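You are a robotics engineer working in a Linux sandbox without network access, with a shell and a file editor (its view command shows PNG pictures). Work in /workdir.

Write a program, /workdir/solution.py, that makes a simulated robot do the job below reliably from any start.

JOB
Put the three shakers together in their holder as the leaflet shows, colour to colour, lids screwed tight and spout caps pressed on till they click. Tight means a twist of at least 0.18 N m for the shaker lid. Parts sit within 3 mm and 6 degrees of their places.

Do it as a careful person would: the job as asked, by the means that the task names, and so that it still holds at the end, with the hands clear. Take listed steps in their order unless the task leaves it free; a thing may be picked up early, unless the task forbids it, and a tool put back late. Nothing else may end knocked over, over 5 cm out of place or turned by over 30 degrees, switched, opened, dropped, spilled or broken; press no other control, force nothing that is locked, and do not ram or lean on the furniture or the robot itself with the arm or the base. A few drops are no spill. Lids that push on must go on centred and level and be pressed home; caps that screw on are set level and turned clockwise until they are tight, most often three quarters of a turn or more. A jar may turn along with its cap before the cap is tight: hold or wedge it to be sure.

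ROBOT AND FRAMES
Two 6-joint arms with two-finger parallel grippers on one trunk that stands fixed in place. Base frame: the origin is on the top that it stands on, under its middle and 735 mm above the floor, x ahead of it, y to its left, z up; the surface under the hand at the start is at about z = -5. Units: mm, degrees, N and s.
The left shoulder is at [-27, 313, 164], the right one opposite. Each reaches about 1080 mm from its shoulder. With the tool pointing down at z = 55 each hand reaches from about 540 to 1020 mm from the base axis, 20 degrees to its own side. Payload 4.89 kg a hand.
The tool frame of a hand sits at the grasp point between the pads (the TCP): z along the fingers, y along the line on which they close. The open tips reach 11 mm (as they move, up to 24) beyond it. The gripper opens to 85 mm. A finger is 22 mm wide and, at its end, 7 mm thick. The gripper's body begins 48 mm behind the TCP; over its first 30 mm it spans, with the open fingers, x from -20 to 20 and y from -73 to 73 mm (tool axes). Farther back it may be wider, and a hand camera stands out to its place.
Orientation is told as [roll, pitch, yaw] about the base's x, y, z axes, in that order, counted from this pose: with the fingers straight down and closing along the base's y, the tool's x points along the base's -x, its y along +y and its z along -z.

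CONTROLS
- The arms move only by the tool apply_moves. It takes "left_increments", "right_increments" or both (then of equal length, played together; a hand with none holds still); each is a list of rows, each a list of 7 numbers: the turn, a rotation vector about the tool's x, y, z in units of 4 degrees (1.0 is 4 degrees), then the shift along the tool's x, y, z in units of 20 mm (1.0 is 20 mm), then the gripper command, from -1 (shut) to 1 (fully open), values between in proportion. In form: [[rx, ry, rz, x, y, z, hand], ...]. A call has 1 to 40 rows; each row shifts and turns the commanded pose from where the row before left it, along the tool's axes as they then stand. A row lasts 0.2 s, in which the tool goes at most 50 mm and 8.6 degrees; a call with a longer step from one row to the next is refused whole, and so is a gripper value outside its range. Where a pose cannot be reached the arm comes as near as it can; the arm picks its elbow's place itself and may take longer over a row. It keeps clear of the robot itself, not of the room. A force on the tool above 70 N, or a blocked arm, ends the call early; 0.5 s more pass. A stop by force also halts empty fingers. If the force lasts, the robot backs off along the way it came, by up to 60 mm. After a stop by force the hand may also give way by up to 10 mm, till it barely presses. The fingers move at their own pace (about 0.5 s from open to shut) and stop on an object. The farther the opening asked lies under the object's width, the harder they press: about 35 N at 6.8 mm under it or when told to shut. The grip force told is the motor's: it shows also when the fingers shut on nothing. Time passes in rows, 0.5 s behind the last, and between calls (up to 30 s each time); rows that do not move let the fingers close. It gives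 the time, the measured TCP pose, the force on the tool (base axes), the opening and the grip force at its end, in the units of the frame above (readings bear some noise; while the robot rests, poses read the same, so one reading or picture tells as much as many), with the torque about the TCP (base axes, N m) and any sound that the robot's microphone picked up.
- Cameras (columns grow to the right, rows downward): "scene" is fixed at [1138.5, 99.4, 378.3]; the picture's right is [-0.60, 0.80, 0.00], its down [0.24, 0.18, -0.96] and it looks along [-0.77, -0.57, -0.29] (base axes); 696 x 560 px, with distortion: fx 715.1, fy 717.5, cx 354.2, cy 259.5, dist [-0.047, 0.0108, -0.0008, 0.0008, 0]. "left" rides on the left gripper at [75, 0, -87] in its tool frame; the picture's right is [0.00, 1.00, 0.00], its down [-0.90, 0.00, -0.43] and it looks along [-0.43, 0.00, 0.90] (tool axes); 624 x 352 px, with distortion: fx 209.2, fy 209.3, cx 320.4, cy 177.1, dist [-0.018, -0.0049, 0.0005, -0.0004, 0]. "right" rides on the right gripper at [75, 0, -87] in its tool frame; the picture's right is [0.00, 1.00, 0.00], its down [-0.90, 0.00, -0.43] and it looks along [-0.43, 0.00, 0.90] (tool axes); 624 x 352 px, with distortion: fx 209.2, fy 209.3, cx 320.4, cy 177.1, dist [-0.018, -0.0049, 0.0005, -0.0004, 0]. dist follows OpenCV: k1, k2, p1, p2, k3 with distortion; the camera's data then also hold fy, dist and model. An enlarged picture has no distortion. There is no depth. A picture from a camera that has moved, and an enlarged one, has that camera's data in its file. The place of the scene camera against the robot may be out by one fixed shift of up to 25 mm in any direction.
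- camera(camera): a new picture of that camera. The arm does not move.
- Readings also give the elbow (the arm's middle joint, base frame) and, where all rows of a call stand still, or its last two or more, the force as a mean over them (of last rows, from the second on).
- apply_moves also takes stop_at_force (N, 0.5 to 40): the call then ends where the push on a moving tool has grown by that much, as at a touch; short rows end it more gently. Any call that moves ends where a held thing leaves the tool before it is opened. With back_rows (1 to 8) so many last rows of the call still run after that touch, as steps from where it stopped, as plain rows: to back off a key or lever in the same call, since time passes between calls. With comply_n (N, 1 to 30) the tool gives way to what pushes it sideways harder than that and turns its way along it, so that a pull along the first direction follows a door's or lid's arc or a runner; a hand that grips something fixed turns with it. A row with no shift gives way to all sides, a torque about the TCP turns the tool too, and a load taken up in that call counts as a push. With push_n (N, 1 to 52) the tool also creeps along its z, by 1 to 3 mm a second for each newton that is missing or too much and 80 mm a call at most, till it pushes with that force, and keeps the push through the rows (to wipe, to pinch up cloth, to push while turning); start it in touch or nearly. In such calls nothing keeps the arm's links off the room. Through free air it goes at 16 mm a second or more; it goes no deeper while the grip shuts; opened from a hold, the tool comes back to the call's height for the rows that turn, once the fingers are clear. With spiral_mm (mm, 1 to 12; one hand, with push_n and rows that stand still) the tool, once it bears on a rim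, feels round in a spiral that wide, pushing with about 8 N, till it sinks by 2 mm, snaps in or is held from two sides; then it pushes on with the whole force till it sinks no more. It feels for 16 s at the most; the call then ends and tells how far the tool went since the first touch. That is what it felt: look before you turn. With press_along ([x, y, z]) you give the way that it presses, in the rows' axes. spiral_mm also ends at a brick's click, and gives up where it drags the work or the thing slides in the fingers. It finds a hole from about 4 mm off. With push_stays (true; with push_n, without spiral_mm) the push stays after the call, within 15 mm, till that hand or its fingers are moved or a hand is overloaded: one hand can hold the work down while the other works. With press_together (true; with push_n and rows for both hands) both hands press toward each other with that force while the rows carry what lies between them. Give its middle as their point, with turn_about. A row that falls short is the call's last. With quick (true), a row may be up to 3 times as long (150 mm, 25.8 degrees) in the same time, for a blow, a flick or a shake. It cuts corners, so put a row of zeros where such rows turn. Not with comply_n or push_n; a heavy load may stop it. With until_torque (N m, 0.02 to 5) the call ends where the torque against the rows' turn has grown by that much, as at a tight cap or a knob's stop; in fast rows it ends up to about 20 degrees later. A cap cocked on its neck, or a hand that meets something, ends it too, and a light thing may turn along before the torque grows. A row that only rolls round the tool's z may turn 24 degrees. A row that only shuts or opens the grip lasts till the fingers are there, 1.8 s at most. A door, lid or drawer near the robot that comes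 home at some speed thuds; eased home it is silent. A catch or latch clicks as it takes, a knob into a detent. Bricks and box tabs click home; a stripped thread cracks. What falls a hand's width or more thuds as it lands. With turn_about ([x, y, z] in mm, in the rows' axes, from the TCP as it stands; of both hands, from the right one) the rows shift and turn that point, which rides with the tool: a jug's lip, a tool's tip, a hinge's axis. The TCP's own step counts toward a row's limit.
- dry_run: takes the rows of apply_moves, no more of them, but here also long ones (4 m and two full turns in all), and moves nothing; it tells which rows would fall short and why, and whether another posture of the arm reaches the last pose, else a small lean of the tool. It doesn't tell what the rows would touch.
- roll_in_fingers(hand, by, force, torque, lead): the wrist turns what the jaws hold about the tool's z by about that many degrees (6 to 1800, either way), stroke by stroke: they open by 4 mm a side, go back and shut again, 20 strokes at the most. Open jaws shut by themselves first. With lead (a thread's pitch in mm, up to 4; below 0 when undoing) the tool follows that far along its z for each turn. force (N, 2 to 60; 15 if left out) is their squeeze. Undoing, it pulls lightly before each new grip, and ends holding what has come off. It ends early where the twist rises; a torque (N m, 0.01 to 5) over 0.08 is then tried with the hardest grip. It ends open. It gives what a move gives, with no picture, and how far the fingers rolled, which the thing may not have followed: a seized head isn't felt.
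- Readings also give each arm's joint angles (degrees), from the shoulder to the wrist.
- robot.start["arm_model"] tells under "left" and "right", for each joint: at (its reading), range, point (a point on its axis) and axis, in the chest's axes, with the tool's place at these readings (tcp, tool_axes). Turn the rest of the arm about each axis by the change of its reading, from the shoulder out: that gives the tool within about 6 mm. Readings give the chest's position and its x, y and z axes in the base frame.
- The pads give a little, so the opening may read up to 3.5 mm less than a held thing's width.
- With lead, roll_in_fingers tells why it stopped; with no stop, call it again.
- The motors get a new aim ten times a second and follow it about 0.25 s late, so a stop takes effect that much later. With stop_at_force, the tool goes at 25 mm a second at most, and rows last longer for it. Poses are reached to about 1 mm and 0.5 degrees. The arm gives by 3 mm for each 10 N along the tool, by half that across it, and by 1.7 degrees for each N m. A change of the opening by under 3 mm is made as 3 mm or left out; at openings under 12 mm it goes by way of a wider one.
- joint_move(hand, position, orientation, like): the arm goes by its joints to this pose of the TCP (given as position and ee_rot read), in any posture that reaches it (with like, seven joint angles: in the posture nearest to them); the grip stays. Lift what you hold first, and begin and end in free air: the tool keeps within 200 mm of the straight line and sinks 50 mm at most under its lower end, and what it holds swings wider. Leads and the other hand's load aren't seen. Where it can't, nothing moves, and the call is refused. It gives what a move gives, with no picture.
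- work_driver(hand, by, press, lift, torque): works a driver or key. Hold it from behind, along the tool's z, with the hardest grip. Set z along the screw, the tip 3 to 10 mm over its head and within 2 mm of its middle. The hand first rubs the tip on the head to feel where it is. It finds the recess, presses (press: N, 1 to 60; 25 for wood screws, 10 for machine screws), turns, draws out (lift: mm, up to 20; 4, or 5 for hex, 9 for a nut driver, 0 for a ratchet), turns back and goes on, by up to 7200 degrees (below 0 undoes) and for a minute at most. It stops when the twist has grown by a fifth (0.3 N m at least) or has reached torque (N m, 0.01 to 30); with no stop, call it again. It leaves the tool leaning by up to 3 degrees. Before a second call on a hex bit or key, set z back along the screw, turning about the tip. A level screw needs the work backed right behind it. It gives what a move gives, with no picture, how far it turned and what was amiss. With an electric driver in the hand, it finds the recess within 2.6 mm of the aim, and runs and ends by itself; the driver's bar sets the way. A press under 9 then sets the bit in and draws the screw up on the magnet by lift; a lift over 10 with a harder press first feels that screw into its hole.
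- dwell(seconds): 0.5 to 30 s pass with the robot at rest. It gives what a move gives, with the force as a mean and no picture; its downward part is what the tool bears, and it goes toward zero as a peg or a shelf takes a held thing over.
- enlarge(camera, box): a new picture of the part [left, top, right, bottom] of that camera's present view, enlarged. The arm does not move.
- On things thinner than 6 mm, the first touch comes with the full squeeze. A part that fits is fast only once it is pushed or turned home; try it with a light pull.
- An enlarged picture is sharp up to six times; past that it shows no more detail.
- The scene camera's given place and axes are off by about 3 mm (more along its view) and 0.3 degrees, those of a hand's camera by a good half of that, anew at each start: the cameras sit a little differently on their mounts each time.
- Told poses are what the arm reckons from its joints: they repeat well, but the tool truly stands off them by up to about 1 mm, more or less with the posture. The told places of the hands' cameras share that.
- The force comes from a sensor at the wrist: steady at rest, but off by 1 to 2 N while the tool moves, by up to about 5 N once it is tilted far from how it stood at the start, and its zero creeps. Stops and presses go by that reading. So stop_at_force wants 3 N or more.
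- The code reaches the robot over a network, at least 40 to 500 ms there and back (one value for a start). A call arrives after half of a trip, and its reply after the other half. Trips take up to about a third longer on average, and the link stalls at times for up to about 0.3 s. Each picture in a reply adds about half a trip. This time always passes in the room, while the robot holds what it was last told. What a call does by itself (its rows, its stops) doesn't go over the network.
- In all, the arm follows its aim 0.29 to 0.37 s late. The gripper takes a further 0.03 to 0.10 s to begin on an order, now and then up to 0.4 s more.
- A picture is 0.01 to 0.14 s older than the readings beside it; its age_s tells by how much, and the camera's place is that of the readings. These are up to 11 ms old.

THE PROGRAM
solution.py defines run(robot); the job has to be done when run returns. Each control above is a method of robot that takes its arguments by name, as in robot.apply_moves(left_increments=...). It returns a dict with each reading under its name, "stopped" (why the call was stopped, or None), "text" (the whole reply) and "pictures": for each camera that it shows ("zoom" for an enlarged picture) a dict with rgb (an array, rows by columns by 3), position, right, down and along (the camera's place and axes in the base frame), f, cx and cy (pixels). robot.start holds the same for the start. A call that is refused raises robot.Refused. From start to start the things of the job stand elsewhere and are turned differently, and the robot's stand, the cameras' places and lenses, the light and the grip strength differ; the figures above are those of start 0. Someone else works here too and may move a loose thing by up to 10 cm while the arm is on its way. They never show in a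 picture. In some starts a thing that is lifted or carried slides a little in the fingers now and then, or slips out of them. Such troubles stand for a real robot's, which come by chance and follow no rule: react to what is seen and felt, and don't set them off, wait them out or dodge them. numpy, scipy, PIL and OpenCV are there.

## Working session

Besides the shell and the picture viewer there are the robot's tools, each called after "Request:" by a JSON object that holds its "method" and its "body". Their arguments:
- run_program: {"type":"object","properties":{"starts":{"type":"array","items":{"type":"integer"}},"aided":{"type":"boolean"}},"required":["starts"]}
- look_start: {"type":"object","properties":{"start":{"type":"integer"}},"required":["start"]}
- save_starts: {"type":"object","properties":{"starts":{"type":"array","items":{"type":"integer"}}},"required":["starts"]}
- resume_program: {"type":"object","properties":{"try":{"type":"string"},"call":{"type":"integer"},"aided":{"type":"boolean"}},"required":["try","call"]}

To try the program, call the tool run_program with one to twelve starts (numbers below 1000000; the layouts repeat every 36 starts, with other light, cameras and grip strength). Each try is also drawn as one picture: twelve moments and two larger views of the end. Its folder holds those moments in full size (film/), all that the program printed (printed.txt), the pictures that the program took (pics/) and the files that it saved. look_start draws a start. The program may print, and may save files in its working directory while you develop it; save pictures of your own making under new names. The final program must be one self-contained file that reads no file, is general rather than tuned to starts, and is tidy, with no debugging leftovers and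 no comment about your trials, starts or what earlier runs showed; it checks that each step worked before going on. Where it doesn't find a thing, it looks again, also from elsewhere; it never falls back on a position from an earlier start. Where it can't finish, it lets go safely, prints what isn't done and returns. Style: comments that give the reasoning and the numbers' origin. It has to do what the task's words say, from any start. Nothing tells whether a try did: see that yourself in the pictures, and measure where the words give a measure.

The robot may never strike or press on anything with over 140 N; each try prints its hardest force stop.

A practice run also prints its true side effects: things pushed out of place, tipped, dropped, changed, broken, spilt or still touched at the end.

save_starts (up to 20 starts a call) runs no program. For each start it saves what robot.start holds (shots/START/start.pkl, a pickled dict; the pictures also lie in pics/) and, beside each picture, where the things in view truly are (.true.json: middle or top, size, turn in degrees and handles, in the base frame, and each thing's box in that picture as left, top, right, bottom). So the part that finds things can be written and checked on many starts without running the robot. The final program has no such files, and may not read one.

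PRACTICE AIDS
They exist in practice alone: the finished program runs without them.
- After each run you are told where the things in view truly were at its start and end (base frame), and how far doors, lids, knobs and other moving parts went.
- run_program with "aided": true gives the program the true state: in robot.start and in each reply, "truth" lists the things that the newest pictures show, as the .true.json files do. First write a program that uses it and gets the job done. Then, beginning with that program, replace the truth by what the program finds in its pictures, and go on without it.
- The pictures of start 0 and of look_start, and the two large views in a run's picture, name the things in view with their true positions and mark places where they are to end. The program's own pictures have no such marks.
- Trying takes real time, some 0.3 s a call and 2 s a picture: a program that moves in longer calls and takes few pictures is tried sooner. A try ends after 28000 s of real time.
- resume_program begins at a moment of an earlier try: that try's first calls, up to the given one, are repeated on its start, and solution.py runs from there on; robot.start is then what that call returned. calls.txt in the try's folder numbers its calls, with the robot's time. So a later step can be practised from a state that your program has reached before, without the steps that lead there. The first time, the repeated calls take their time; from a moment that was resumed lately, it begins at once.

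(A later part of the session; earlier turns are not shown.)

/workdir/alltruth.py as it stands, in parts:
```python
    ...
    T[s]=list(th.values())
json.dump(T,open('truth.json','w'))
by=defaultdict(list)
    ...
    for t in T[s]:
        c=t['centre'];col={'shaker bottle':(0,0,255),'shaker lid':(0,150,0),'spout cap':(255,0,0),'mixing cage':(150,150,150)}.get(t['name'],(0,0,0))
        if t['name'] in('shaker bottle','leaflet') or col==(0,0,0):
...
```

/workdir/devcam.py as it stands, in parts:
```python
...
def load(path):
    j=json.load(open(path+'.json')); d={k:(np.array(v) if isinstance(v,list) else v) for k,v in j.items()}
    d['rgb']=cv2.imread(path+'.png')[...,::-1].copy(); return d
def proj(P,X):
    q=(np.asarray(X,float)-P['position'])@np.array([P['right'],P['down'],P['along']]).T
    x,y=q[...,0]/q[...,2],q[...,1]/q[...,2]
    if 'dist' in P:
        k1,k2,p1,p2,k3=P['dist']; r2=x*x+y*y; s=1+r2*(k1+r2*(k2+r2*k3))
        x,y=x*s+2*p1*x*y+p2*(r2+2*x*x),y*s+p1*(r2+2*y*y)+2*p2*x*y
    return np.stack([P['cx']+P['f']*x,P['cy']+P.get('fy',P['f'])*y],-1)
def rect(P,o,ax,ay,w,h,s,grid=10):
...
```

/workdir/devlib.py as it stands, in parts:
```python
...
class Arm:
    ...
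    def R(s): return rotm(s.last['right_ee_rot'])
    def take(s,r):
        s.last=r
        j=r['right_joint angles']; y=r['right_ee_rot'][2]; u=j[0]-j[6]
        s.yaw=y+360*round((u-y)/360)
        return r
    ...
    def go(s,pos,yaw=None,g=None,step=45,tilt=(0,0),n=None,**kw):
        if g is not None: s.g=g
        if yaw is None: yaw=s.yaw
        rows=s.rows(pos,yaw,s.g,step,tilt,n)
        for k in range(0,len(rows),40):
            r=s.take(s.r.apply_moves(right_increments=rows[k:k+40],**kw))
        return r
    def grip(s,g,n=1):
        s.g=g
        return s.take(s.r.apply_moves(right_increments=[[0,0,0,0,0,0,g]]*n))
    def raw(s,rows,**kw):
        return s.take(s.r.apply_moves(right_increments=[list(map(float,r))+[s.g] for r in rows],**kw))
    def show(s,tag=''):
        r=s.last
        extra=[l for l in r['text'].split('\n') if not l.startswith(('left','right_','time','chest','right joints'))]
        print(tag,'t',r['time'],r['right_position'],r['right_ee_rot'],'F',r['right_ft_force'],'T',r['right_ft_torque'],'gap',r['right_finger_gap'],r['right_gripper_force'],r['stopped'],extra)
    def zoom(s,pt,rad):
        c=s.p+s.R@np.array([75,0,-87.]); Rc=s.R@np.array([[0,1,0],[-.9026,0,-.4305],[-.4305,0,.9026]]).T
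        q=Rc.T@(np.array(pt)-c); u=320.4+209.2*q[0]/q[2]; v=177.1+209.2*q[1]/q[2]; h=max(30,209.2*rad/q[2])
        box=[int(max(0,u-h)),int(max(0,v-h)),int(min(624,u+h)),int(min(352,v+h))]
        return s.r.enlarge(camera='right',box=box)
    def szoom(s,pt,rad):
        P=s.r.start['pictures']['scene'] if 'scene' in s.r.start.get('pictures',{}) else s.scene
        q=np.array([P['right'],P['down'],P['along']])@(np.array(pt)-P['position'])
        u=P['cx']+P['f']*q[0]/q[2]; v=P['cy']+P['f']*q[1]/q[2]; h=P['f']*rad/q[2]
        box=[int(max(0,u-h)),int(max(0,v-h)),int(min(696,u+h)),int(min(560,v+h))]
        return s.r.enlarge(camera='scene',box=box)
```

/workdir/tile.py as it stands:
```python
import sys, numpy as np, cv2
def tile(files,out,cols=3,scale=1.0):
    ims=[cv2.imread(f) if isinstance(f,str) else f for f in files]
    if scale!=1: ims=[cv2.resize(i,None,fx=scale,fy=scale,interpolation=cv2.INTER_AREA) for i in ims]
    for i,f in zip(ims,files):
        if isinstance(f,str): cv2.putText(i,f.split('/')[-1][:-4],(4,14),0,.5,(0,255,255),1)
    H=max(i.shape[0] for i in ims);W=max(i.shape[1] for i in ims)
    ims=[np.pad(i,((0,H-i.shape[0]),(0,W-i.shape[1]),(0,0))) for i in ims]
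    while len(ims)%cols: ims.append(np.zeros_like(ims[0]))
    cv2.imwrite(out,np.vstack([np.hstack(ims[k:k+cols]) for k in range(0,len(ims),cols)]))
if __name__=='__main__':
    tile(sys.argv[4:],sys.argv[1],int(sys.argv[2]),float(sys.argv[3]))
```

View /workdir/view/a.png

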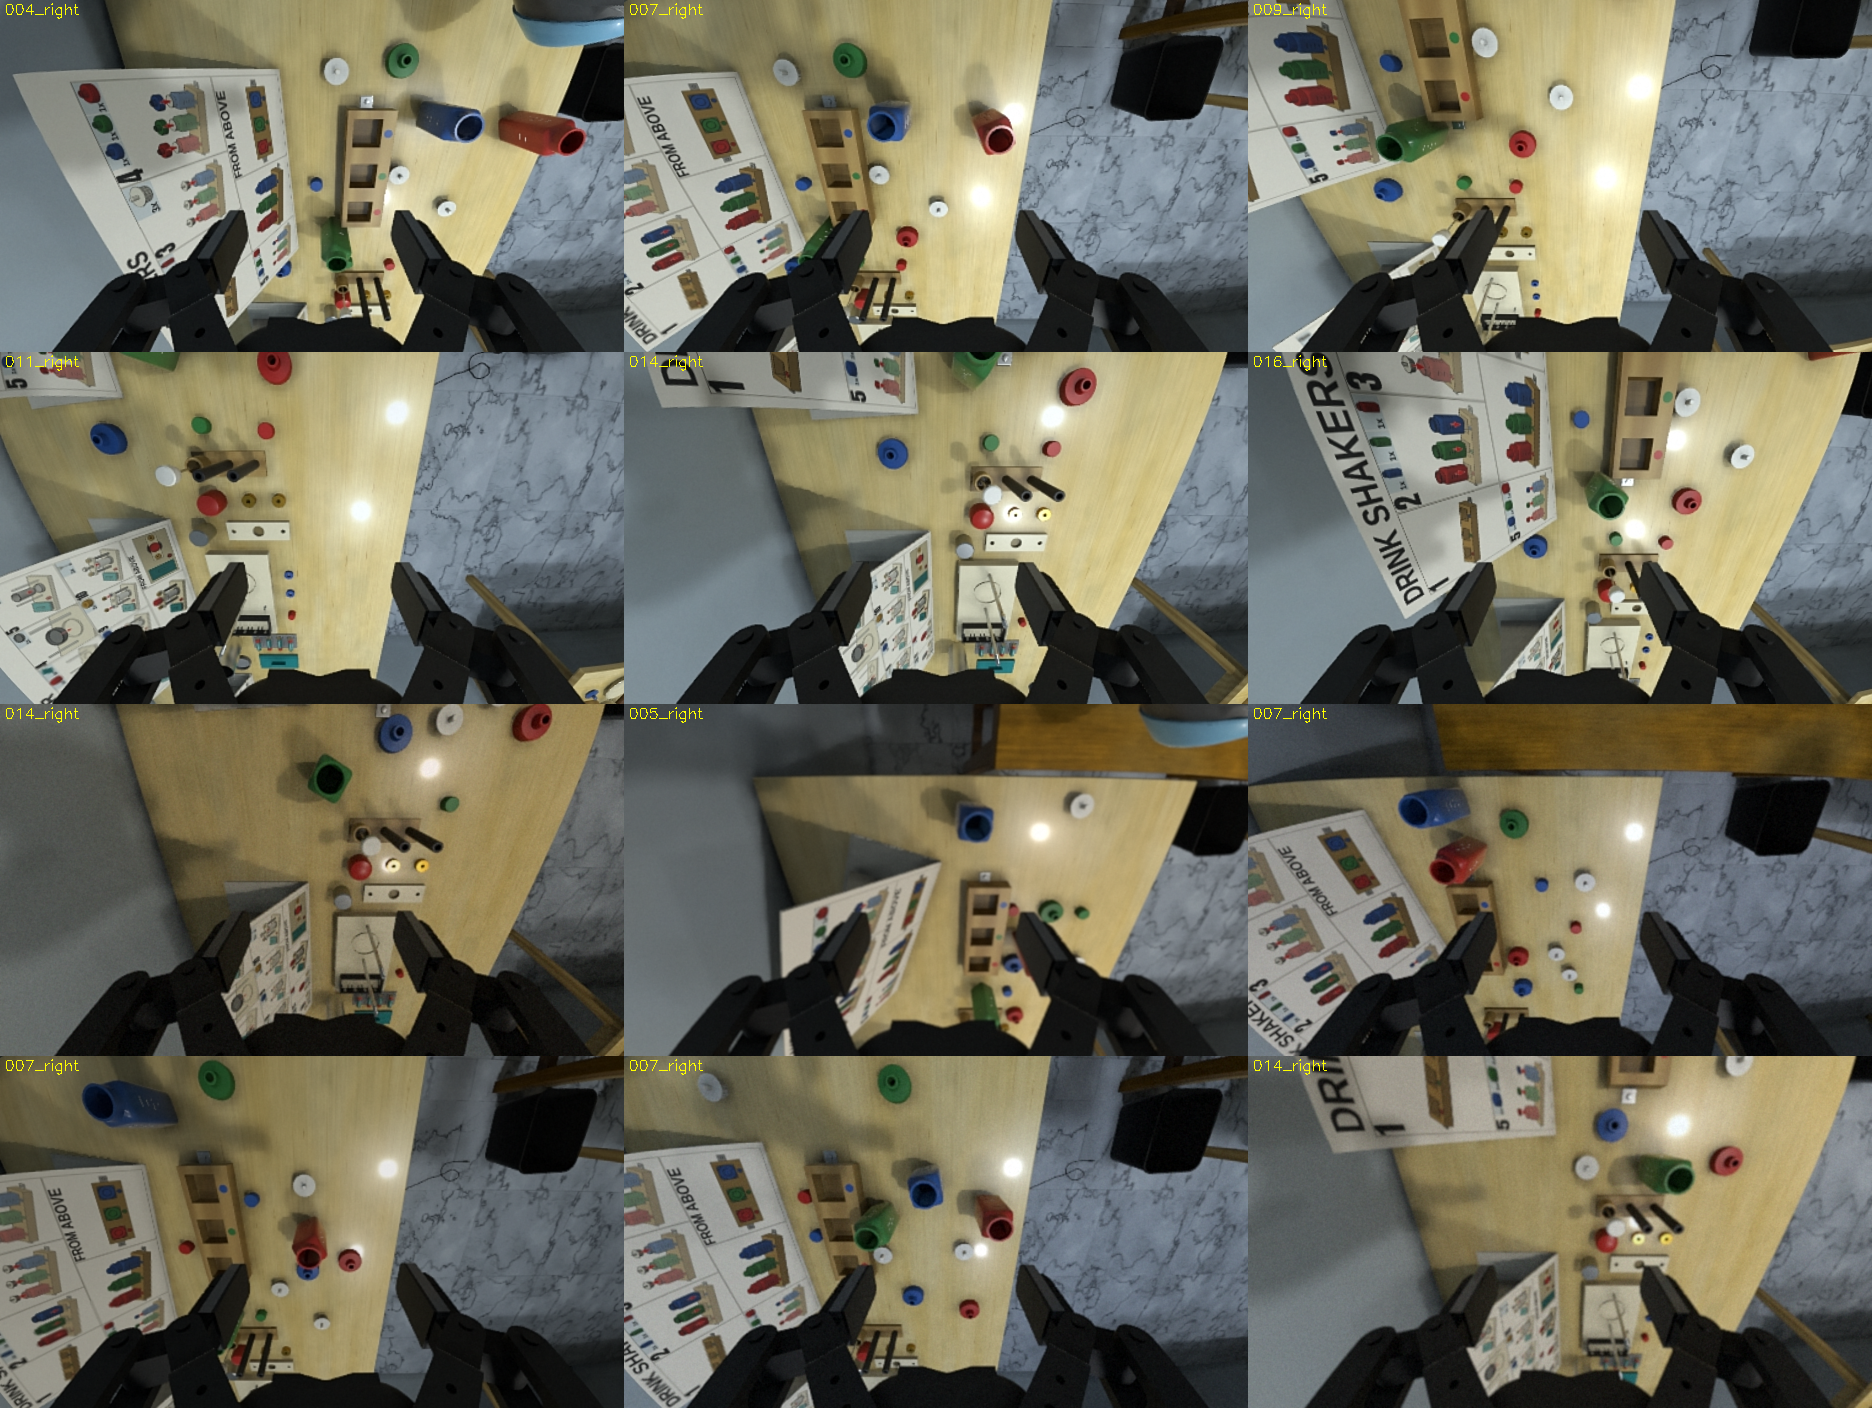

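```bash
cd /workdir
cat > t.py <<'E'
from devcam import *
import glob
T=json.load(open('truth.json'))
im=np.full((900,1200,3),255,np.uint8)
def pt(a,b): return int(500+a*330),int(560-b*330)
for s in (0,4,6,7,8,13,19,22,25,29,32,34):
    V=[load(f[:-4]) for f in sorted(glob.glob(f'runs/008_start{s}/pics/*right.png'))[1:]]
    g=np.stack(np.meshgrid(np.arange(330,760,6),np.arange(-560,-240,6),[-5]),-1).reshape(-1,3)
    S=[]
    def samp(P,X):
        uv=proj(P,X).round().astype(int); ok=(uv[:,0]>0)&(uv[:,0]<623)&(uv[:,1]>0)&(uv[:,1]<200)
        return P['rgb'][uv[ok,1],uv[ok,0]].astype(float)+6
    c=np.vstack([samp(P,g) for P in V]); ch=lambda c:np.stack([np.log(c[:,0]/c[:,1]),np.log(c[:,2]/c[:,1])],1)
    m=np.median(ch(c),0); print(s,np.median(c,0)-6,m.round(2),[int(np.median(samp(P,g)[:,1])) for P in V])
    for a,b in (ch(c)-m)[::6]: cv2.circle(im,pt(a,b),0,(0,200,200))
    for t in T[str(s)]:
        n=t['name']; x,y,_=t['centre']
        if n=='leaflet':
            yw=np.radians(t['yaw']); ax=np.array([np.cos(yw),np.sin(yw),0]); nn=np.array([np.sin(yw),-np.cos(yw),0])
            X=np.array([[x,y,-5]+ax*u+nn*(96-v*.5)+[0,0,v] for u in range(-200,200,10) for v in (8,12,16)]); col=(255,0,255)
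        elif n in('mixing cage','shaker lid','spout cap','shaker bottle'):
            r,z,col={'mixing cage':(14,16,(120,120,120)),'shaker lid':(18,15,(0,0,0)),'spout cap':(7,14,(255,0,0)),'shaker bottle':(15,60,(0,0,255))}[n]
            X=np.array([[x+r*np.cos(a),y+r*np.sin(a),z] for a in np.arange(8)*np.pi/4])
        else: continue
        for P in V:
            for a,b in ch(samp(P,X))-m: cv2.circle(im,pt(a,b),1 if n!='leaflet' else 0,col,-1)
for k in np.arange(-1.5,2.1,.5):
    cv2.line(im,pt(k,-2),pt(k,2),(200,200,200));cv2.line(im,pt(-2,k),pt(3,k),(200,200,200));cv2.putText(im,str(k),pt(k,-.9),0,.5,(0,0,0));cv2.putText(im,str(k),pt(-1.45,k),0,.5,(0,0,0))
cv2.imwrite('view/a.png',im)
E
python3 t.py
```

```text
0 [171. 165. 127.] [ 0.02 -0.25] [194, 145, 162, 177, 178, 185]
4 [152. 133.  86.] [ 0.13 -0.4 ] [143, 115, 137, 142, 141, 148]
6 [145. 128.  86.] [ 0.11 -0.35] [173, 139, 118, 104, 124, 123]
7 [185. 167. 118.] [ 0.1  -0.32] [189, 165, 172, 170, 184, 172]
8 [183. 172. 124.] [ 0.06 -0.3 ] [166, 149, 181, 162, 188, 192]
13 [139. 126.  91.] [ 0.09 -0.28] [141, 132, 132, 121, 135, 132]
19 [131. 118.  81.] [ 0.09 -0.35] [121, 105, 122, 123, 146, 127]
22 [136. 115.  76.] [ 0.15 -0.38] [127, 115, 116, 120, 134, 123]
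25 [147. 137. 100.] [ 0.06 -0.29] [112, 104, 141, 156, 153, 153]
29 [150. 140.  95.] [ 0.07 -0.37] [151, 144, 135, 156, 151, 161]
32 [162. 149. 107.] [ 0.07 -0.31] [147, 143, 142, 166, 165, 156]
34 [145. 129.  88.] [ 0.1  -0.34] [124, 114, 126, 155, 170, 141]
```

View /workdir/view/a.png

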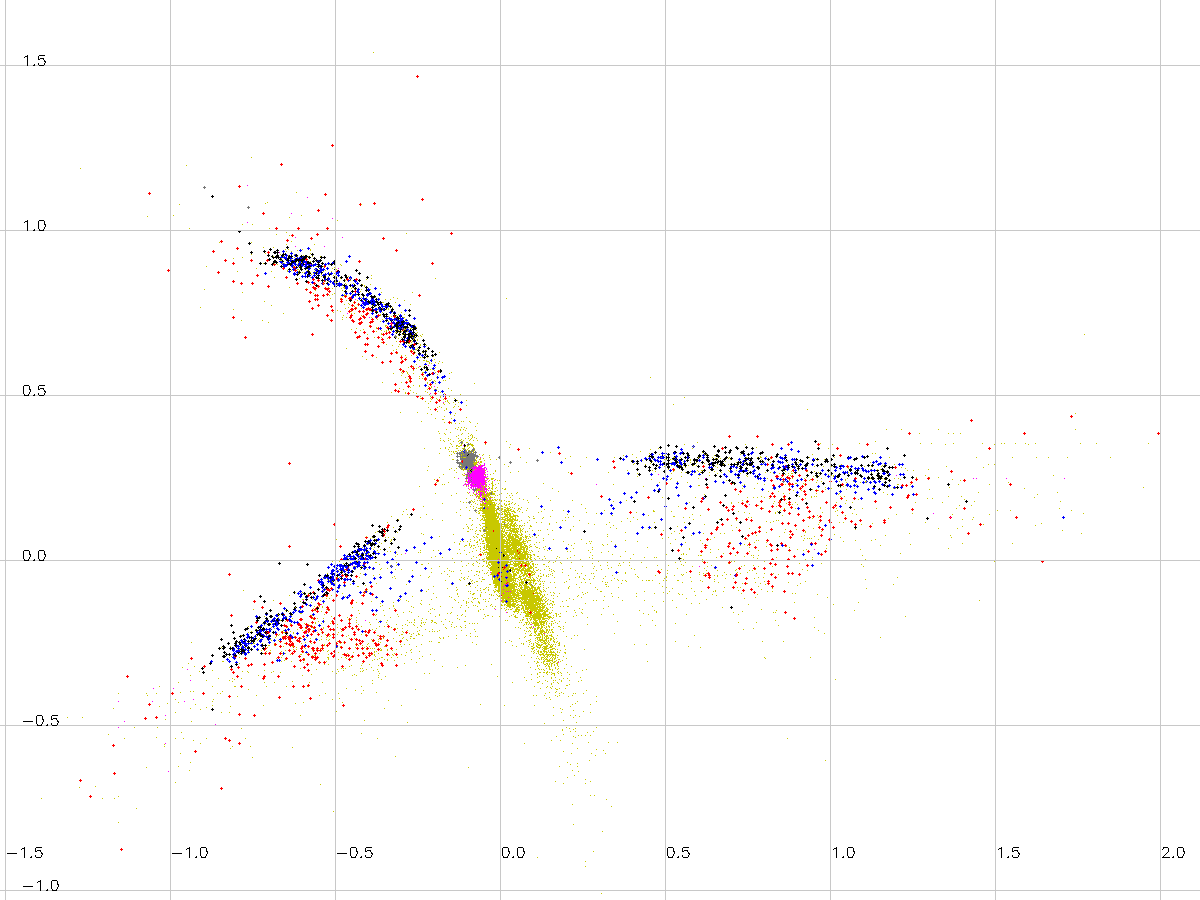

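```bash
cd /workdir; cat >> devlib.py <<'E'
import builtins
_log=open('log.txt','w')
def print(*a,**k): builtins.print(*a,**k,file=_log,flush=True)
E
cat > exp.py <<'E'
def run(robot):
    a=Arm(robot)
    a.go([514,-480,140]); a.show('go')
    a.take(robot.dwell(seconds=1)); a.show('dwell')
    a.raw([[0]*6]*2); a.show('zero')
    for k in range(2): a.go([514,-480,140]); a.show('again')
    a.raw([[0,0,0,0.015,0,0]]); a.show('+.3 tool x')
    a.raw([[0,0,0,0.015,0,0]]); a.show('+.3 tool x')
    a.raw([[0,0,0,0,0.025,0]]); a.show('+.5 y')
    a.raw([[0,0,0,0,0,0.025]]); a.show('+.5 z')
    a.raw([[0,0,0,0,0,-0.025]]); a.show('-.5 z')
    for z in (140,70):
      for yaw in (0,90,-90,-180):
        if z==70 and yaw in(90,-90):continue
        a.go([514,-480,z],yaw); a.show('go'); a.go([514,-480,z],yaw); a.show('fix'); a.zoom([514,-490,28],105)
    a.go([514,-480,260],0); a.go([514,-480,260],0);a.zoom([514,-490,28],150)
    a.go([514,-480,140],0)
    for x in (426,514,602):
        a.go([x+40,-490,60],0); a.go([x+40,-490,60],0); a.zoom([x,-490,28],36)
    a.go([514,-480,140],0)
    a.go([514,-500,100],0,g=-1);a.grip(-1)
    a.go([470,-500,70],0)
    a.go([470,-500,30],0,stop_at_force=4); a.show('touch holder top')
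    a.take(robot.dwell(seconds=1)); a.show('dwell')
    a.raw([[0]*6]*2); a.show('zero')
    a.raw([[0,0,0,0,0,-0.05]]); a.show('-1 z')
    a.raw([[0,0,0,0,0,-0.05]]); a.show('-1 z')
    a.go([470,-500,170],0); a.go([620,-250,170],0); a.go([620,-250,40],0)
    a.go([620,-250,0],0,stop_at_force=4); a.show('touch table')
    a.go([620,-250,100],0)
E
cat devlib.py exp.py > solution.py
```

```text
(no output)
```

Request:
{"method": "run_program", "body": {"starts": [0], "aided": true}}

```text
start 0: the program ran to its end; ended at 72 s after 55 calls; force stops 0; side effects: none; picture: runs/009_start0/film.png
truly, at the start (base frame, mm): shaker bottle middle [300.0, -550.0, 55.0], turned 122.0 degrees; mixing cage middle [360.0, -320.0, 12.0], turned -168.0 degrees; shaker bottle middle [503.0, -293.0, 55.0], turned 82.0 degrees; mixing cage middle [555.0, -377.0, 12.0], turned 172.0 degrees; shaker bottle middle [273.0, -235.0, 55.0], turned -76.0 degrees; mixing cage middle [412.0, -395.0, 12.0], turned -5.0 degrees; shaker lid middle [739.0, -541.0, 13.0], turned 70.0 degrees; spout cap middle [694.0, -277.0, 5.0], turned 10.0 degrees; shaker lid middle [284.0, -400.0, 13.0], turned 70.0 degrees; spout cap middle [651.0, -357.0, 5.0], turned 43.0 degrees; shaker lid middle [727.0, -429.0, 13.0], turned 167.0 degrees; spout cap middle [317.0, -471.0, 5.0], turned 137.0 degrees; leaflet middle [504.0, -717.0, 128.0], turned -176.0 degrees; whisk middle [853.0, -525.0, 59.0], turned -180.0 degrees; post sleeve middle [853.0, -475.0, 60.0], turned -180.0 degrees; post sleeve middle [853.0, -425.0, 60.0], turned -180.0 degrees
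truly, at the end (base frame, mm): shaker bottle middle [300.0, -550.0, 55.0], turned 122.0 degrees; mixing cage middle [360.0, -320.0, 12.0], turned -168.0 degrees; shaker bottle middle [503.0, -293.0, 55.0], turned 82.0 degrees; mixing cage middle [555.0, -377.0, 12.0], turned 172.0 degrees; shaker bottle middle [273.0, -235.0, 55.0], turned -76.0 degrees; mixing cage middle [412.0, -395.0, 12.0], turned -5.0 degrees; shaker lid middle [739.0, -541.0, 13.0], turned 70.0 degrees; spout cap middle [694.0, -277.0, 5.0], turned 10.0 degrees; shaker lid middle [284.0, -400.0, 13.0], turned 70.0 degrees; spout cap middle [651.0, -357.0, 5.0], turned 43.0 degrees; shaker lid middle [727.0, -429.0, 13.0], turned 167.0 degrees; spout cap middle [317.0, -471.0, 5.0], turned 137.0 degrees; post sleeve middle [853.0, -425.0, 60.0], turned -180.0 degrees; post sleeve middle [853.0, -475.0, 60.0], turned -180.0 degrees; thumb nut middle [926.0, -385.0, 2.0], turned -180.0 degrees; whisk middle [853.0, -525.0, 59.0], turned -180.0 degrees
```

```bash
cd /workdir; d=$(ls -d runs/* | tail -1); ls $d $d/pics | tr '\n' ' '; cut -c1-260 $d/log.txt
```

```text
runs/009_start0: calls.txt film film.png log.txt pics printed.txt solution.py  runs/009_start0/pics: 000_left.json 000_left.png 000_right.json 000_right.png 000_scene.json 000_scene.png 015_zoom.json 015_zoom.png 018_zoom.json 018_zoom.png 022_zoom.json 022_zoom.png 025_zoom.json 025_zoom.png 029_zoom.json 029_zoom.png 033_zoom.json 033_zoom.png 037_zoom.json 037_zoom.png 041_zoom.json 041_zoom.png 045_zoom.json 045_zoom.png 048_zoom.json 048_zoom.png go t 1.4 [513.2, -479.8, 139.7] [-0.1, 0.0, 0.0] F [-0.3, -0.5, 0.3] T [0.07, -0.05, 0.04] gap 85.3 0.1 None []
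dwell t 3.0 [513.1, -480.1, 140.0] [0.0, -0.1, 0.0] F [-0.1, -0.7, 0.4] T [0.09, -0.02, 0.04] gap 85.3 0.1 None []
zero t 4.0 [513.1, -480.1, 140.0] [0.0, -0.1, 0.0] F [-0.3, -0.6, 0.2] T [0.08, -0.05, 0.03] gap 85.3 0.0 None []
again t 4.9 [514.7, -480.4, 140.3] [0.0, -0.1, 0.0] F [-0.1, -0.3, -0.2] T [0.04, -0.01, 0.02] gap 85.3 0.1 None []
again t 5.8 [514.0, -479.7, 140.0] [0.0, -0.1, 0.0] F [-0.3, -0.7, -0.3] T [0.09, -0.03, 0.01] gap 85.3 0.0 None []
+.3 tool x t 6.6 [514.0, -479.7, 140.0] [0.0, -0.1, 0.0] F [-0.1, -0.7, -0.3] T [0.08, -0.01, 0.01] gap 85.3 0.0 None []
+.3 tool x t 7.5 [513.1, -480.4, 140.0] [0.0, -0.1, 0.0] F [0.5, -0.3, -0.7] T [0.02, 0.07, 0.01] gap 85.3 0.0 None []
+.5 y t 8.3 [513.3, -478.8, 140.1] [0.0, -0.1, 0.0] F [0.6, -0.5, -0.2] T [0.07, 0.08, 0.01] gap 85.3 0.0 None []
+.5 z t 9.2 [513.4, -479.0, 138.9] [0.0, -0.1, 0.0] F [-0.1, -0.4, -0.4] T [0.05, -0.01, 0.03] gap 85.3 0.2 None []
-.5 z t 10.0 [513.6, -478.8, 140.1] [0.0, -0.1, 0.0] F [-0.3, -0.3, -0.4] T [0.03, -0.03, 0.02] gap 85.3 0.0 None []
go t 10.8 [513.1, -480.3, 140.3] [0.0, -0.1, 0.0] F [-0.5, -0.1, -1.0] T [0.01, -0.05, 0.01] gap 85.3 0.0 None []
fix t 11.7 [514.7, -480.1, 139.3] [0.0, 0.5, 0.0] F [-0.5, -0.1, -0.8] T [0.01, -0.07, 0.02] gap 85.3 0.1 None []
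go t 14.8 [513.7, -479.5, 140.2] [0.1, 0.1, 90.0] F [-0.2, -0.2, -0.3] T [0.03, -0.02, 0.0] gap 85.3 0.0 None []
fix t 15.7 [514.4, -480.4, 140.8] [0.1, 0.1, 89.9] F [-0.1, 0.3, -0.1] T [-0.05, -0.02, 0.02] gap 85.3 0.1 None []
go t 21.0 [514.4, -480.2, 140.3] [0.1, 0.1, -90.0] F [0.6, 0.0, 0.4] T [-0.01, 0.09, 0.0] gap 85.3 0.1 None []
fix t 21.9 [513.6, -480.9, 140.1] [0.1, 0.1, -89.9] F [0.3, 0.1, 0.3] T [-0.03, 0.04, -0.01] gap 85.3 0.0 None []
go t 25.0 [514.3, -479.5, 140.1] [0.0, 0.0, -180.0] F [0.4, 0.4, -0.5] T [-0.08, 0.06, 0.03] gap 85.3 0.1 None []
fix t 25.9 [514.3, -479.5, 140.1] [0.0, 0.1, -179.8] F [0.2, 0.2, -0.4] T [-0.04, 0.04, 0.04] gap 85.3 0.0 None []
go t 31.2 [514.3, -479.7, 71.3] [-0.1, 0.2, 0.0] F [0.1, -0.2, 0.4] T [0.0, 0.02, 0.02] gap 85.3 0.0 None []
fix t 32.0 [513.4, -480.3, 70.0] [0.2, -0.2, -0.1] F [0.4, 0.2, 0.1] T [-0.06, 0.06, 0.01] gap 85.3 0.1 None []
go t 37.4 [513.7, -480.6, 69.7] [0.1, -0.2, 179.9] F [0.2, 0.8, -0.2] T [-0.11, 0.02, 0.02] gap 85.3 0.0 None []
fix t 38.2 [513.6, -478.8, 69.7] [-0.2, 0.2, 179.9] F [0.3, 0.1, -0.3] T [-0.02, 0.06, 0.01] gap 85.3 0.0 None []
touch holder top t 58.6 [470.5, -500.6, 54.9] [-0.1, -0.2, 0.2] F [-0.3, -0.5, 0.8] T [0.06, -0.09, 0.02] gap 0.0 28.1 stopped in row 1 (right hand): the force on the tool changed by as much as was asked; the commanded pose now lies on the row's line, as far a
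dwell t 60.2 [470.4, -500.6, 54.9] [-0.1, -0.2, 0.2] F [-0.4, -0.5, 0.6] T [0.06, -0.06, 0.02] gap 0.0 27.8 None []
zero t 61.2 [470.4, -500.6, 54.9] [-0.1, -0.2, 0.2] F [-0.3, -0.5, 0.4] T [0.06, -0.06, 0.02] gap 0.0 28.6 None []
-1 z t 62.1 [470.6, -500.5, 55.9] [-0.1, -0.2, 0.2] F [-0.9, -0.3, -0.1] T [0.03, -0.14, 0.02] gap 0.0 27.9 None []
-1 z t 62.9 [470.2, -500.5, 56.8] [-0.1, -0.2, 0.2] F [-0.6, 0.5, -0.7] T [-0.08, -0.08, 0.02] gap 0.0 28.2 None []
touch table t 71.0 [620.4, -249.4, 18.8] [-0.1, -0.1, 0.1] F [0.3, -0.3, 0.3] T [0.0, 0.02, 0.01] gap 0.0 27.9 stopped in row 1 (right hand): the force on the tool changed by as much as was asked; the commanded pose now lies on the row's line, as far along as 
```

```bash
cd /workdir
cat > t.py <<'E'
from devcam import *
import glob
from scipy.optimize import least_squares
from scipy.spatial.transform import Rotation as Rot
from tile import tile
V=[load(f[:-4]) for f in sorted(glob.glob('runs/009_start0/pics/*zoom.png'))]
def cal(P,c):
    M=np.array([P['right'],P['down'],P['along']]).T; Q=dict(P); Q['position']=P['position']+M@c[:3]
    M=M@Rot.from_rotvec(c[3:6],degrees=True).as_matrix(); Q['right'],Q['down'],Q['along']=M.T; return Q
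obs=[]
for P in V:
    for k,x in ((2,426),(1,514),(0,602)):
        im=rect(P,[x,-459,31],[1,0,0],[0,1,0],14,14,8,0)[...,::-1].astype(float)+6
        if im.min()<7: continue
        c=np.log(im[...,[0,2]]/im[...,[1]]); cin=np.median(c[100:125,100:125].reshape(-1,2),0); co=np.median(c[:20].reshape(-1,2),0)
        m=(((c-co)@(cin-co))/((cin-co)@(cin-co))>.5).astype(np.uint8)
        n,l,st,ce=cv2.connectedComponentsWithStats(m); j=l[112,112]
        X=np.array([x,-459,31])+[*((ce[j]-112)/8),0]
        obs.append((P,k,proj(P,X))); print(k,X.round(2),round(np.sqrt(st[j,4]/np.pi)/8,2),end=' | ')
def res(p):
    out=[]
    for P,k,uv in obs:
        D=np.array([p[6]+(1-k)*p[9]*np.cos(p[8]),p[7]+(1-k)*p[9]*np.sin(p[8]),31.2])
        out+=list((proj(cal(P,p[:6]),D)-uv)/P['f']*np.linalg.norm(D-P['position']))
    return np.r_[out,p[:3]/1.7*.1,p[3:6]/.17*.1]
s=least_squares(res,[0,0,0,0,0,0,514,-459,0,88]); print('\n',s.x.round(3),s.fun.std())
p=s.x; ims=[]
for P,x in zip(V[-3:],(-1,0,1)):
    ims.append(rect(cal(P,p),[p[6]+x*p[9],p[7]-30+x*p[9]*np.sin(p[8]),31],[np.cos(p[8]),np.sin(p[8]),0],[np.sin(p[8]),-np.cos(p[8]),0],40,50,7))
ims.append(rect(cal(V[1],p),[p[6],p[7]-30,31],[1,0,0],[0,-1,0],168,70,5))
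cv2.imwrite('view/a.png',np.vstack([np.hstack(ims[:3])[:,:1681],ims[3]]))
E
python3 t.py
```

```text
1 [ 514.17 -458.94   31.  ] 7.68 | 0 [ 602.84 -459.02   31.  ] 7.64 | 2 [ 426.31 -460.34   31.  ] 7.84 | 1 [ 515.12 -460.5    31.  ] 7.77 | 0 [ 603.8  -460.59   31.  ] 7.78 | 2 [ 427.02 -457.49   31.  ] 7.82 | 1 [ 515.69 -457.62   31.  ] 7.61 | 2 [ 428.04 -458.79   31.  ] 7.66 | 1 [ 516.76 -458.92   31.  ] 7.61 | 1 [ 514.22 -458.65   31.  ] 8.07 | 2 [ 427.22 -458.96   31.  ] 7.6 | 1 [ 516.41 -459.08   31.  ] 7.56 | 2 [ 425.68 -458.48   31.  ] 8.04 | 1 [ 514.02 -458.57   31.  ] 7.53 | 2 [ 426.05 -458.67   31.  ] 8.18 | 1 [ 514.02 -458.49   31.  ] 8.1 | 0 [ 601.99 -458.62   31.  ] 8.05 | 
 [-7.30000e-02  1.31300e+00  2.01200e+00  4.70000e-02 -2.60000e-02
 -1.38000e-01  5.15372e+02 -4.59155e+02  0.00000e+00  8.79960e+01] 0.11448572973662577
```

View /workdir/view/a.png

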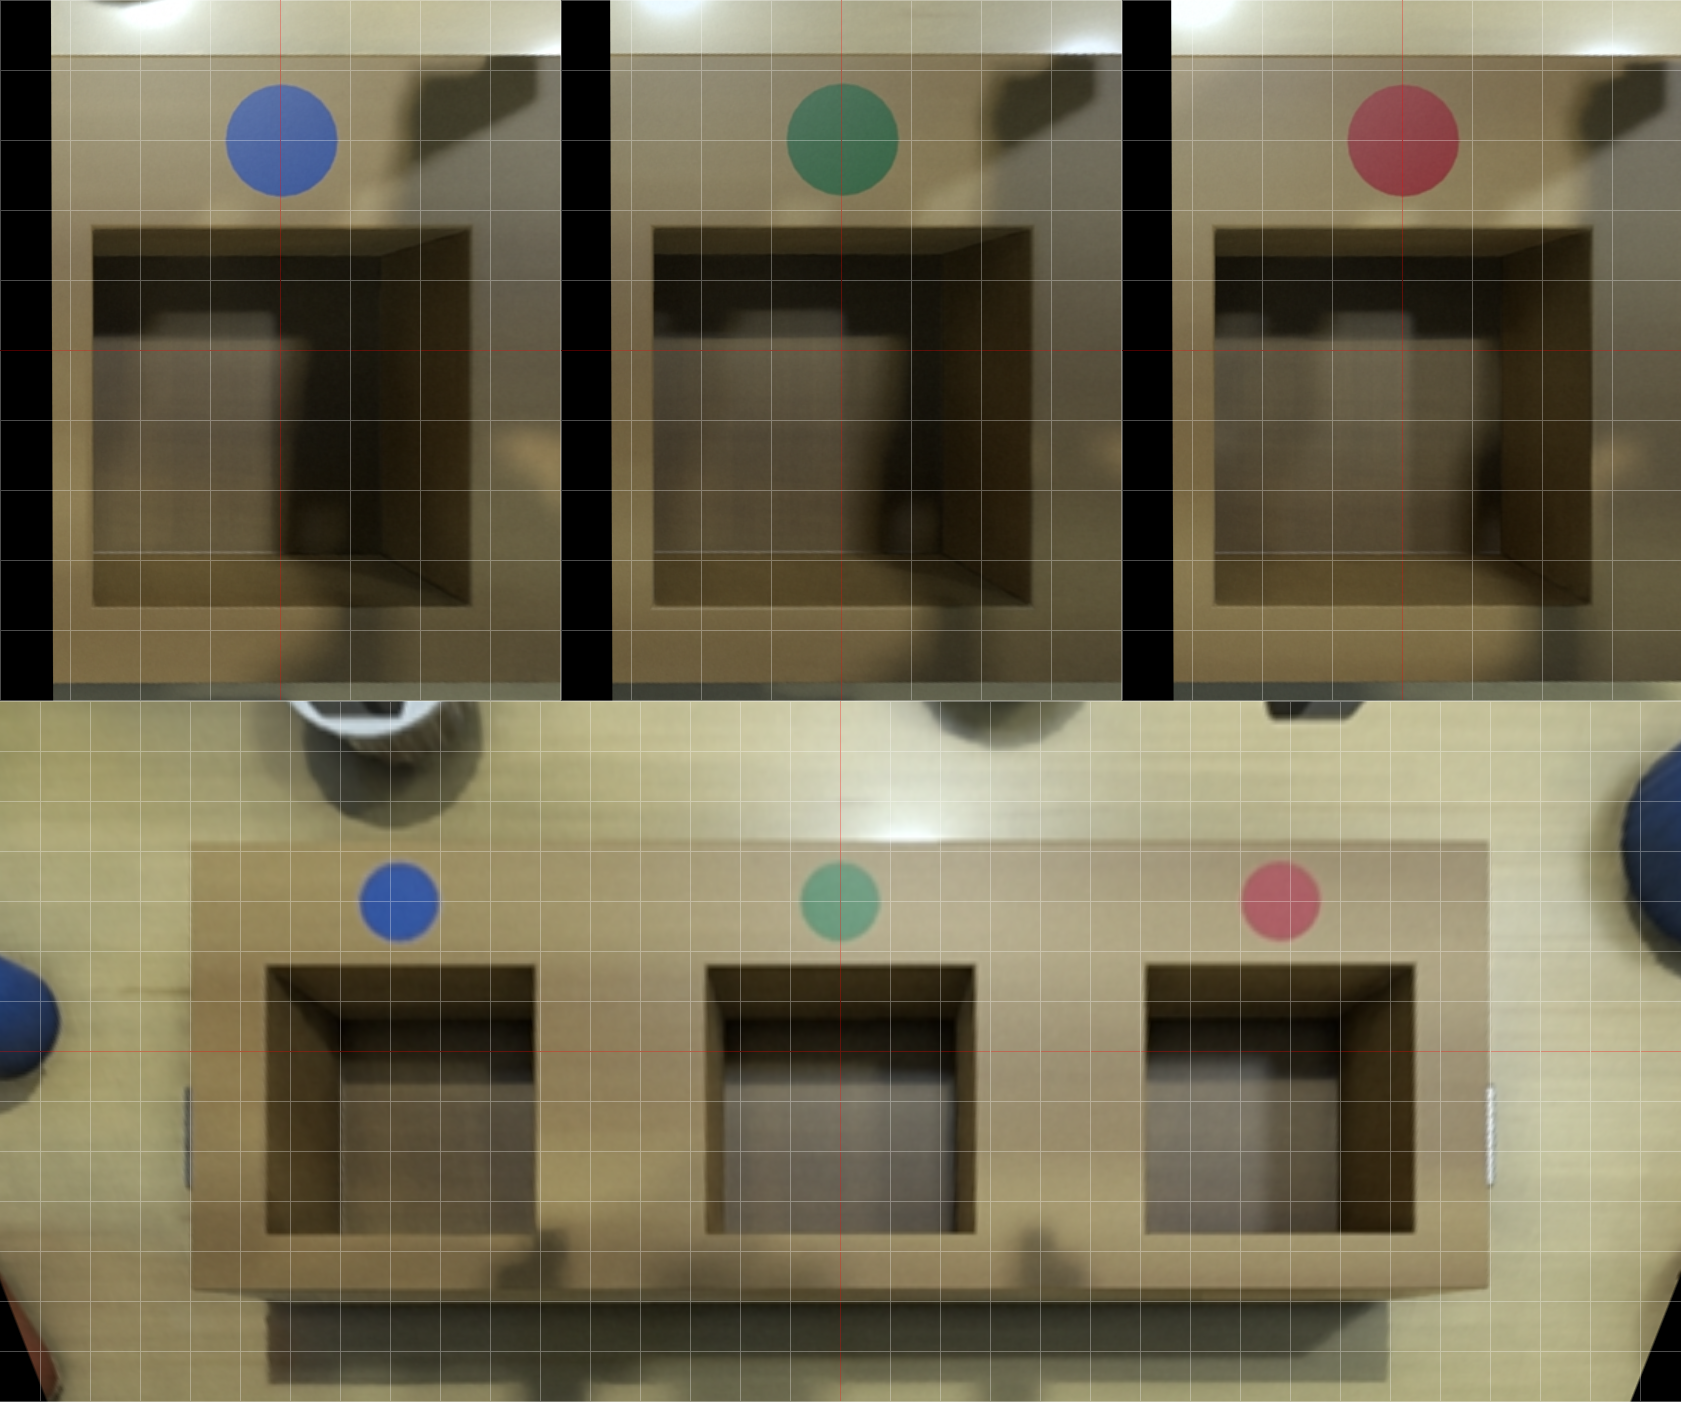

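```bash
cd /workdir
cat >> devlib.py <<'E'
def fine(a,pos,yaw=None):
    a.go(pos,yaw); a.raw([[0]*6])
    for k in range(4):
        e=np.array(pos)-a.p
        if np.linalg.norm(e[:2])<.35: break
        a.raw([[0,0,0,*(a.R.T@e*.7/20)],[0]*6])
def gap(w): return w/42.5-1
E
cat > exp.py <<'E'
def run(robot):
    a=Arm(robot); H=[515.4,-498.6]
    def hand(): robot.enlarge(camera='right',box=[200,100,440,330])
    a.go([503,-293,250],-8,g=gap(72)); fine(a,[503,-293,150]); hand()
    a.go([503,-293,85],stop_at_force=5); a.show('down'); a.grip(-1); a.show('grip')
    a.go([503,-293,140]); a.show('lift'); hand()
    fine(a,[*H,135],0); a.szoom([*H,80],110)
    a.go([*H,85],stop_at_force=6); a.show('in'); a.szoom([*H,80],110)
    a.grip(gap(66)); a.show('open'); a.go([*H,160]); hand()
    # cage
    C=[555,-377]
    a.go([*C,160],g=gap(30)); fine(a,[*C,60]); hand(); a.go([*C,43],stop_at_force=5); a.show('down'); a.grip(-1); a.show('grip'); a.szoom([*C,30],50)
    a.go([*C,190]); hand(); fine(a,[*H,178]); hand(); a.szoom([*H,130],50)
    a.go([*H,140],stop_at_force=4); a.show('cage in'); a.szoom([*H,130],50)
    a.grip(gap(30)); a.go([*H,190]); hand()
    # lid
    C=[727,-429]
    a.go([*C,190],g=gap(74)); fine(a,[*C,60]); a.go([*C,19],stop_at_force=5); a.show('down'); a.grip(-1); a.show('grip'); a.szoom([*C,30],50)
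    a.go([*C,190]); hand(); fine(a,[*H,170],90); hand()
    a.go([*H,110],stop_at_force=5); a.show('lid on'); a.szoom([*H,130],50)
    for k in range(6):
        a.raw([[0,0,10/4,0,0,0]]*3,push_n=8,until_torque=0.35); a.show('turn')
    a.szoom([*H,130],50)
E
cat devlib.py exp.py > solution.py
```

```text
(no output)
```

Request:
{"method": "run_program", "body": {"starts": [0], "aided": true}}

```text
start 0: the program ran to its end; ended at 72 s after 71 calls; force stops 0; side effects: sh blue lid is still touched; picture: runs/010_start0/film.png
truly, at the start (base frame, mm): shaker bottle middle [300.0, -550.0, 55.0], turned 122.0 degrees; mixing cage middle [360.0, -320.0, 12.0], turned -168.0 degrees; shaker bottle middle [503.0, -293.0, 55.0], turned 82.0 degrees; mixing cage middle [555.0, -377.0, 12.0], turned 172.0 degrees; shaker bottle middle [273.0, -235.0, 55.0], turned -76.0 degrees; mixing cage middle [412.0, -395.0, 12.0], turned -5.0 degrees; shaker lid middle [739.0, -541.0, 13.0], turned 70.0 degrees; spout cap middle [694.0, -277.0, 5.0], turned 10.0 degrees; shaker lid middle [284.0, -400.0, 13.0], turned 70.0 degrees; spout cap middle [651.0, -357.0, 5.0], turned 43.0 degrees; shaker lid middle [727.0, -429.0, 13.0], turned 167.0 degrees; spout cap middle [317.0, -471.0, 5.0], turned 137.0 degrees; leaflet middle [504.0, -717.0, 128.0], turned -176.0 degrees; whisk middle [853.0, -525.0, 59.0], turned -180.0 degrees; post sleeve middle [853.0, -475.0, 60.0], turned -180.0 degrees; post sleeve middle [853.0, -425.0, 60.0], turned -180.0 degrees
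truly, at the end (base frame, mm): shaker bottle middle [300.0, -550.0, 55.0], turned 122.0 degrees; mixing cage middle [360.0, -320.0, 12.0], turned -168.0 degrees; shaker bottle middle [515.0, -500.0, 61.0], turned 88.0 degrees; mixing cage middle [516.0, -500.0, 120.0], turned -7.0 degrees; shaker bottle middle [273.0, -235.0, 55.0], turned -76.0 degrees; mixing cage middle [412.0, -395.0, 12.0], turned -5.0 degrees; shaker lid middle [739.0, -541.0, 13.0], turned 70.0 degrees; spout cap middle [694.0, -277.0, 5.0], turned 10.0 degrees; shaker lid middle [284.0, -400.0, 13.0], turned 70.0 degrees; spout cap middle [651.0, -357.0, 5.0], turned 43.0 degrees; shaker lid middle [516.0, -499.0, 125.0], turned 78.0 degrees; spout cap middle [317.0, -471.0, 5.0], turned 137.0 degrees; leaflet middle [504.0, -717.0, 128.0], turned -176.0 degrees; whisk middle [853.0, -525.0, 59.0], turned -180.0 degrees; post sleeve middle [853.0, -475.0, 60.0], turned -180.0 degrees; post sleeve middle [853.0, -425.0, 60.0], turned -180.0 degrees
```

```bash
cd /workdir; d=$(ls -d runs/* | tail -1); cut -c1-420 $d/log.txt; tail -3 $d/calls.txt; python3 tile.py view/a.png 4 .7 $(ls $d/pics/*zoom.png)
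```

```text
down t 10.6 [503.1, -292.8, 85.5] [-0.1, 0.1, -8.2] F [-0.3, -0.1, -0.7] T [0.01, -0.02, 0.01] gap 72.3 0.1 None []
grip t 12.2 [503.0, -292.7, 85.8] [0.1, -0.1, -8.2] F [0.4, -0.1, 0.3] T [0.02, 0.07, 0.02] gap 52.0 34.4 None []
lift t 13.3 [502.8, -292.6, 139.9] [0.1, -0.1, -8.2] F [0.3, 0.1, -0.8] T [-0.02, 0.04, 0.0] gap 52.0 35.3 None []
in t 21.9 [514.8, -498.6, 116.5] [-0.3, 0.0, 0.1] F [0.2, -0.1, -0.4] T [0.01, 0.03, 0.01] gap 52.0 34.5 stopped in row 2 (right hand): the force on the tool changed by as much as was asked; the commanded pose now lies on the row's line, as far along as the tool got ["stopped in row 2 (right hand): the force on the tool changed by as much as was asked; the commanded pose now lies on the row's line, as far along as th
open t 23.1 [514.8, -498.6, 116.7] [-0.3, 0.0, 0.1] F [0.1, -0.2, 0.2] T [0.03, 0.02, 0.01] gap 66.0 0.1 None []
down t 33.1 [554.7, -377.6, 43.2] [-0.3, 0.1, 0.1] F [0.0, -0.2, 0.6] T [0.01, 0.0, 0.01] gap 29.9 0.0 None []
grip t 34.2 [554.7, -377.7, 43.2] [0.1, 0.4, 0.1] F [-0.1, -0.3, 0.3] T [0.03, 0.0, 0.01] gap 8.8 34.9 None []
cage in t 42.2 [515.4, -499.1, 151.2] [-0.2, -0.2, 0.2] F [0.1, -0.2, 1.6] T [-0.04, 0.01, 0.02] gap 8.8 34.5 stopped in row 1 (right hand): the force on the tool changed by as much as was asked; the commanded pose now lies on the row's line, as far along as the tool got ["stopped in row 1 (right hand): the force on the tool changed by as much as was asked; the commanded pose now lies on the row's line, as far along 
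down t 54.7 [727.3, -428.4, 18.5] [-0.2, -0.2, 0.2] F [0.7, 0.6, 0.6] T [-0.09, 0.1, 0.02] gap 74.4 0.1 None []
grip t 56.4 [727.3, -428.2, 18.9] [0.0, 0.0, 0.2] F [0.8, 0.2, 0.3] T [-0.03, 0.11, 0.0] gap 54.1 34.1 None []
lid on t 64.5 [515.5, -498.9, 131.7] [-0.1, 0.0, 89.9] F [0.3, 0.2, 1.1] T [-0.04, 0.08, 0.03] gap 54.1 35.3 stopped in row 2 (right hand): the force on the tool changed by as much as was asked; the commanded pose now lies on the row's line, as far along as the tool got ["stopped in row 2 (right hand): the force on the tool changed by as much as was asked; the commanded pose now lies on the row's line, as far along a
turn t 65.8 [515.4, -499.4, 131.7] [0.0, 0.1, 60.3] F [-1.1, -0.3, 7.3] T [-0.03, 0.06, 0.06] gap 54.1 34.7 None []
turn t 67.0 [515.4, -499.8, 131.5] [0.0, 0.1, 30.2] F [-0.7, -1.1, 9.3] T [0.05, 0.09, 0.07] gap 54.1 34.8 None []
turn t 68.3 [515.5, -499.4, 131.5] [0.0, -0.1, 0.3] F [0.1, -1.2, 7.6] T [0.04, 0.05, 0.06] gap 54.1 35.0 None []
turn t 69.7 [515.8, -499.5, 131.5] [0.0, -0.3, -29.9] F [1.7, -0.8, 6.9] T [0.05, 0.0, 0.07] gap 54.1 34.9 None []
turn t 70.9 [516.4, -499.4, 131.4] [-0.1, -0.1, -59.8] F [-0.7, 0.2, 9.3] T [-0.08, -0.03, 0.06] gap 54.1 34.9 None []
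turn t 72.2 [515.8, -499.7, 131.5] [-0.1, -0.2, -89.7] F [-1.4, 0.4, 9.3] T [0.01, 0.11, 0.07] gap 54.1 34.6 None []
69 70.9 s apply_moves
70 72.2 s apply_moves
71 72.2 s enlarge
```

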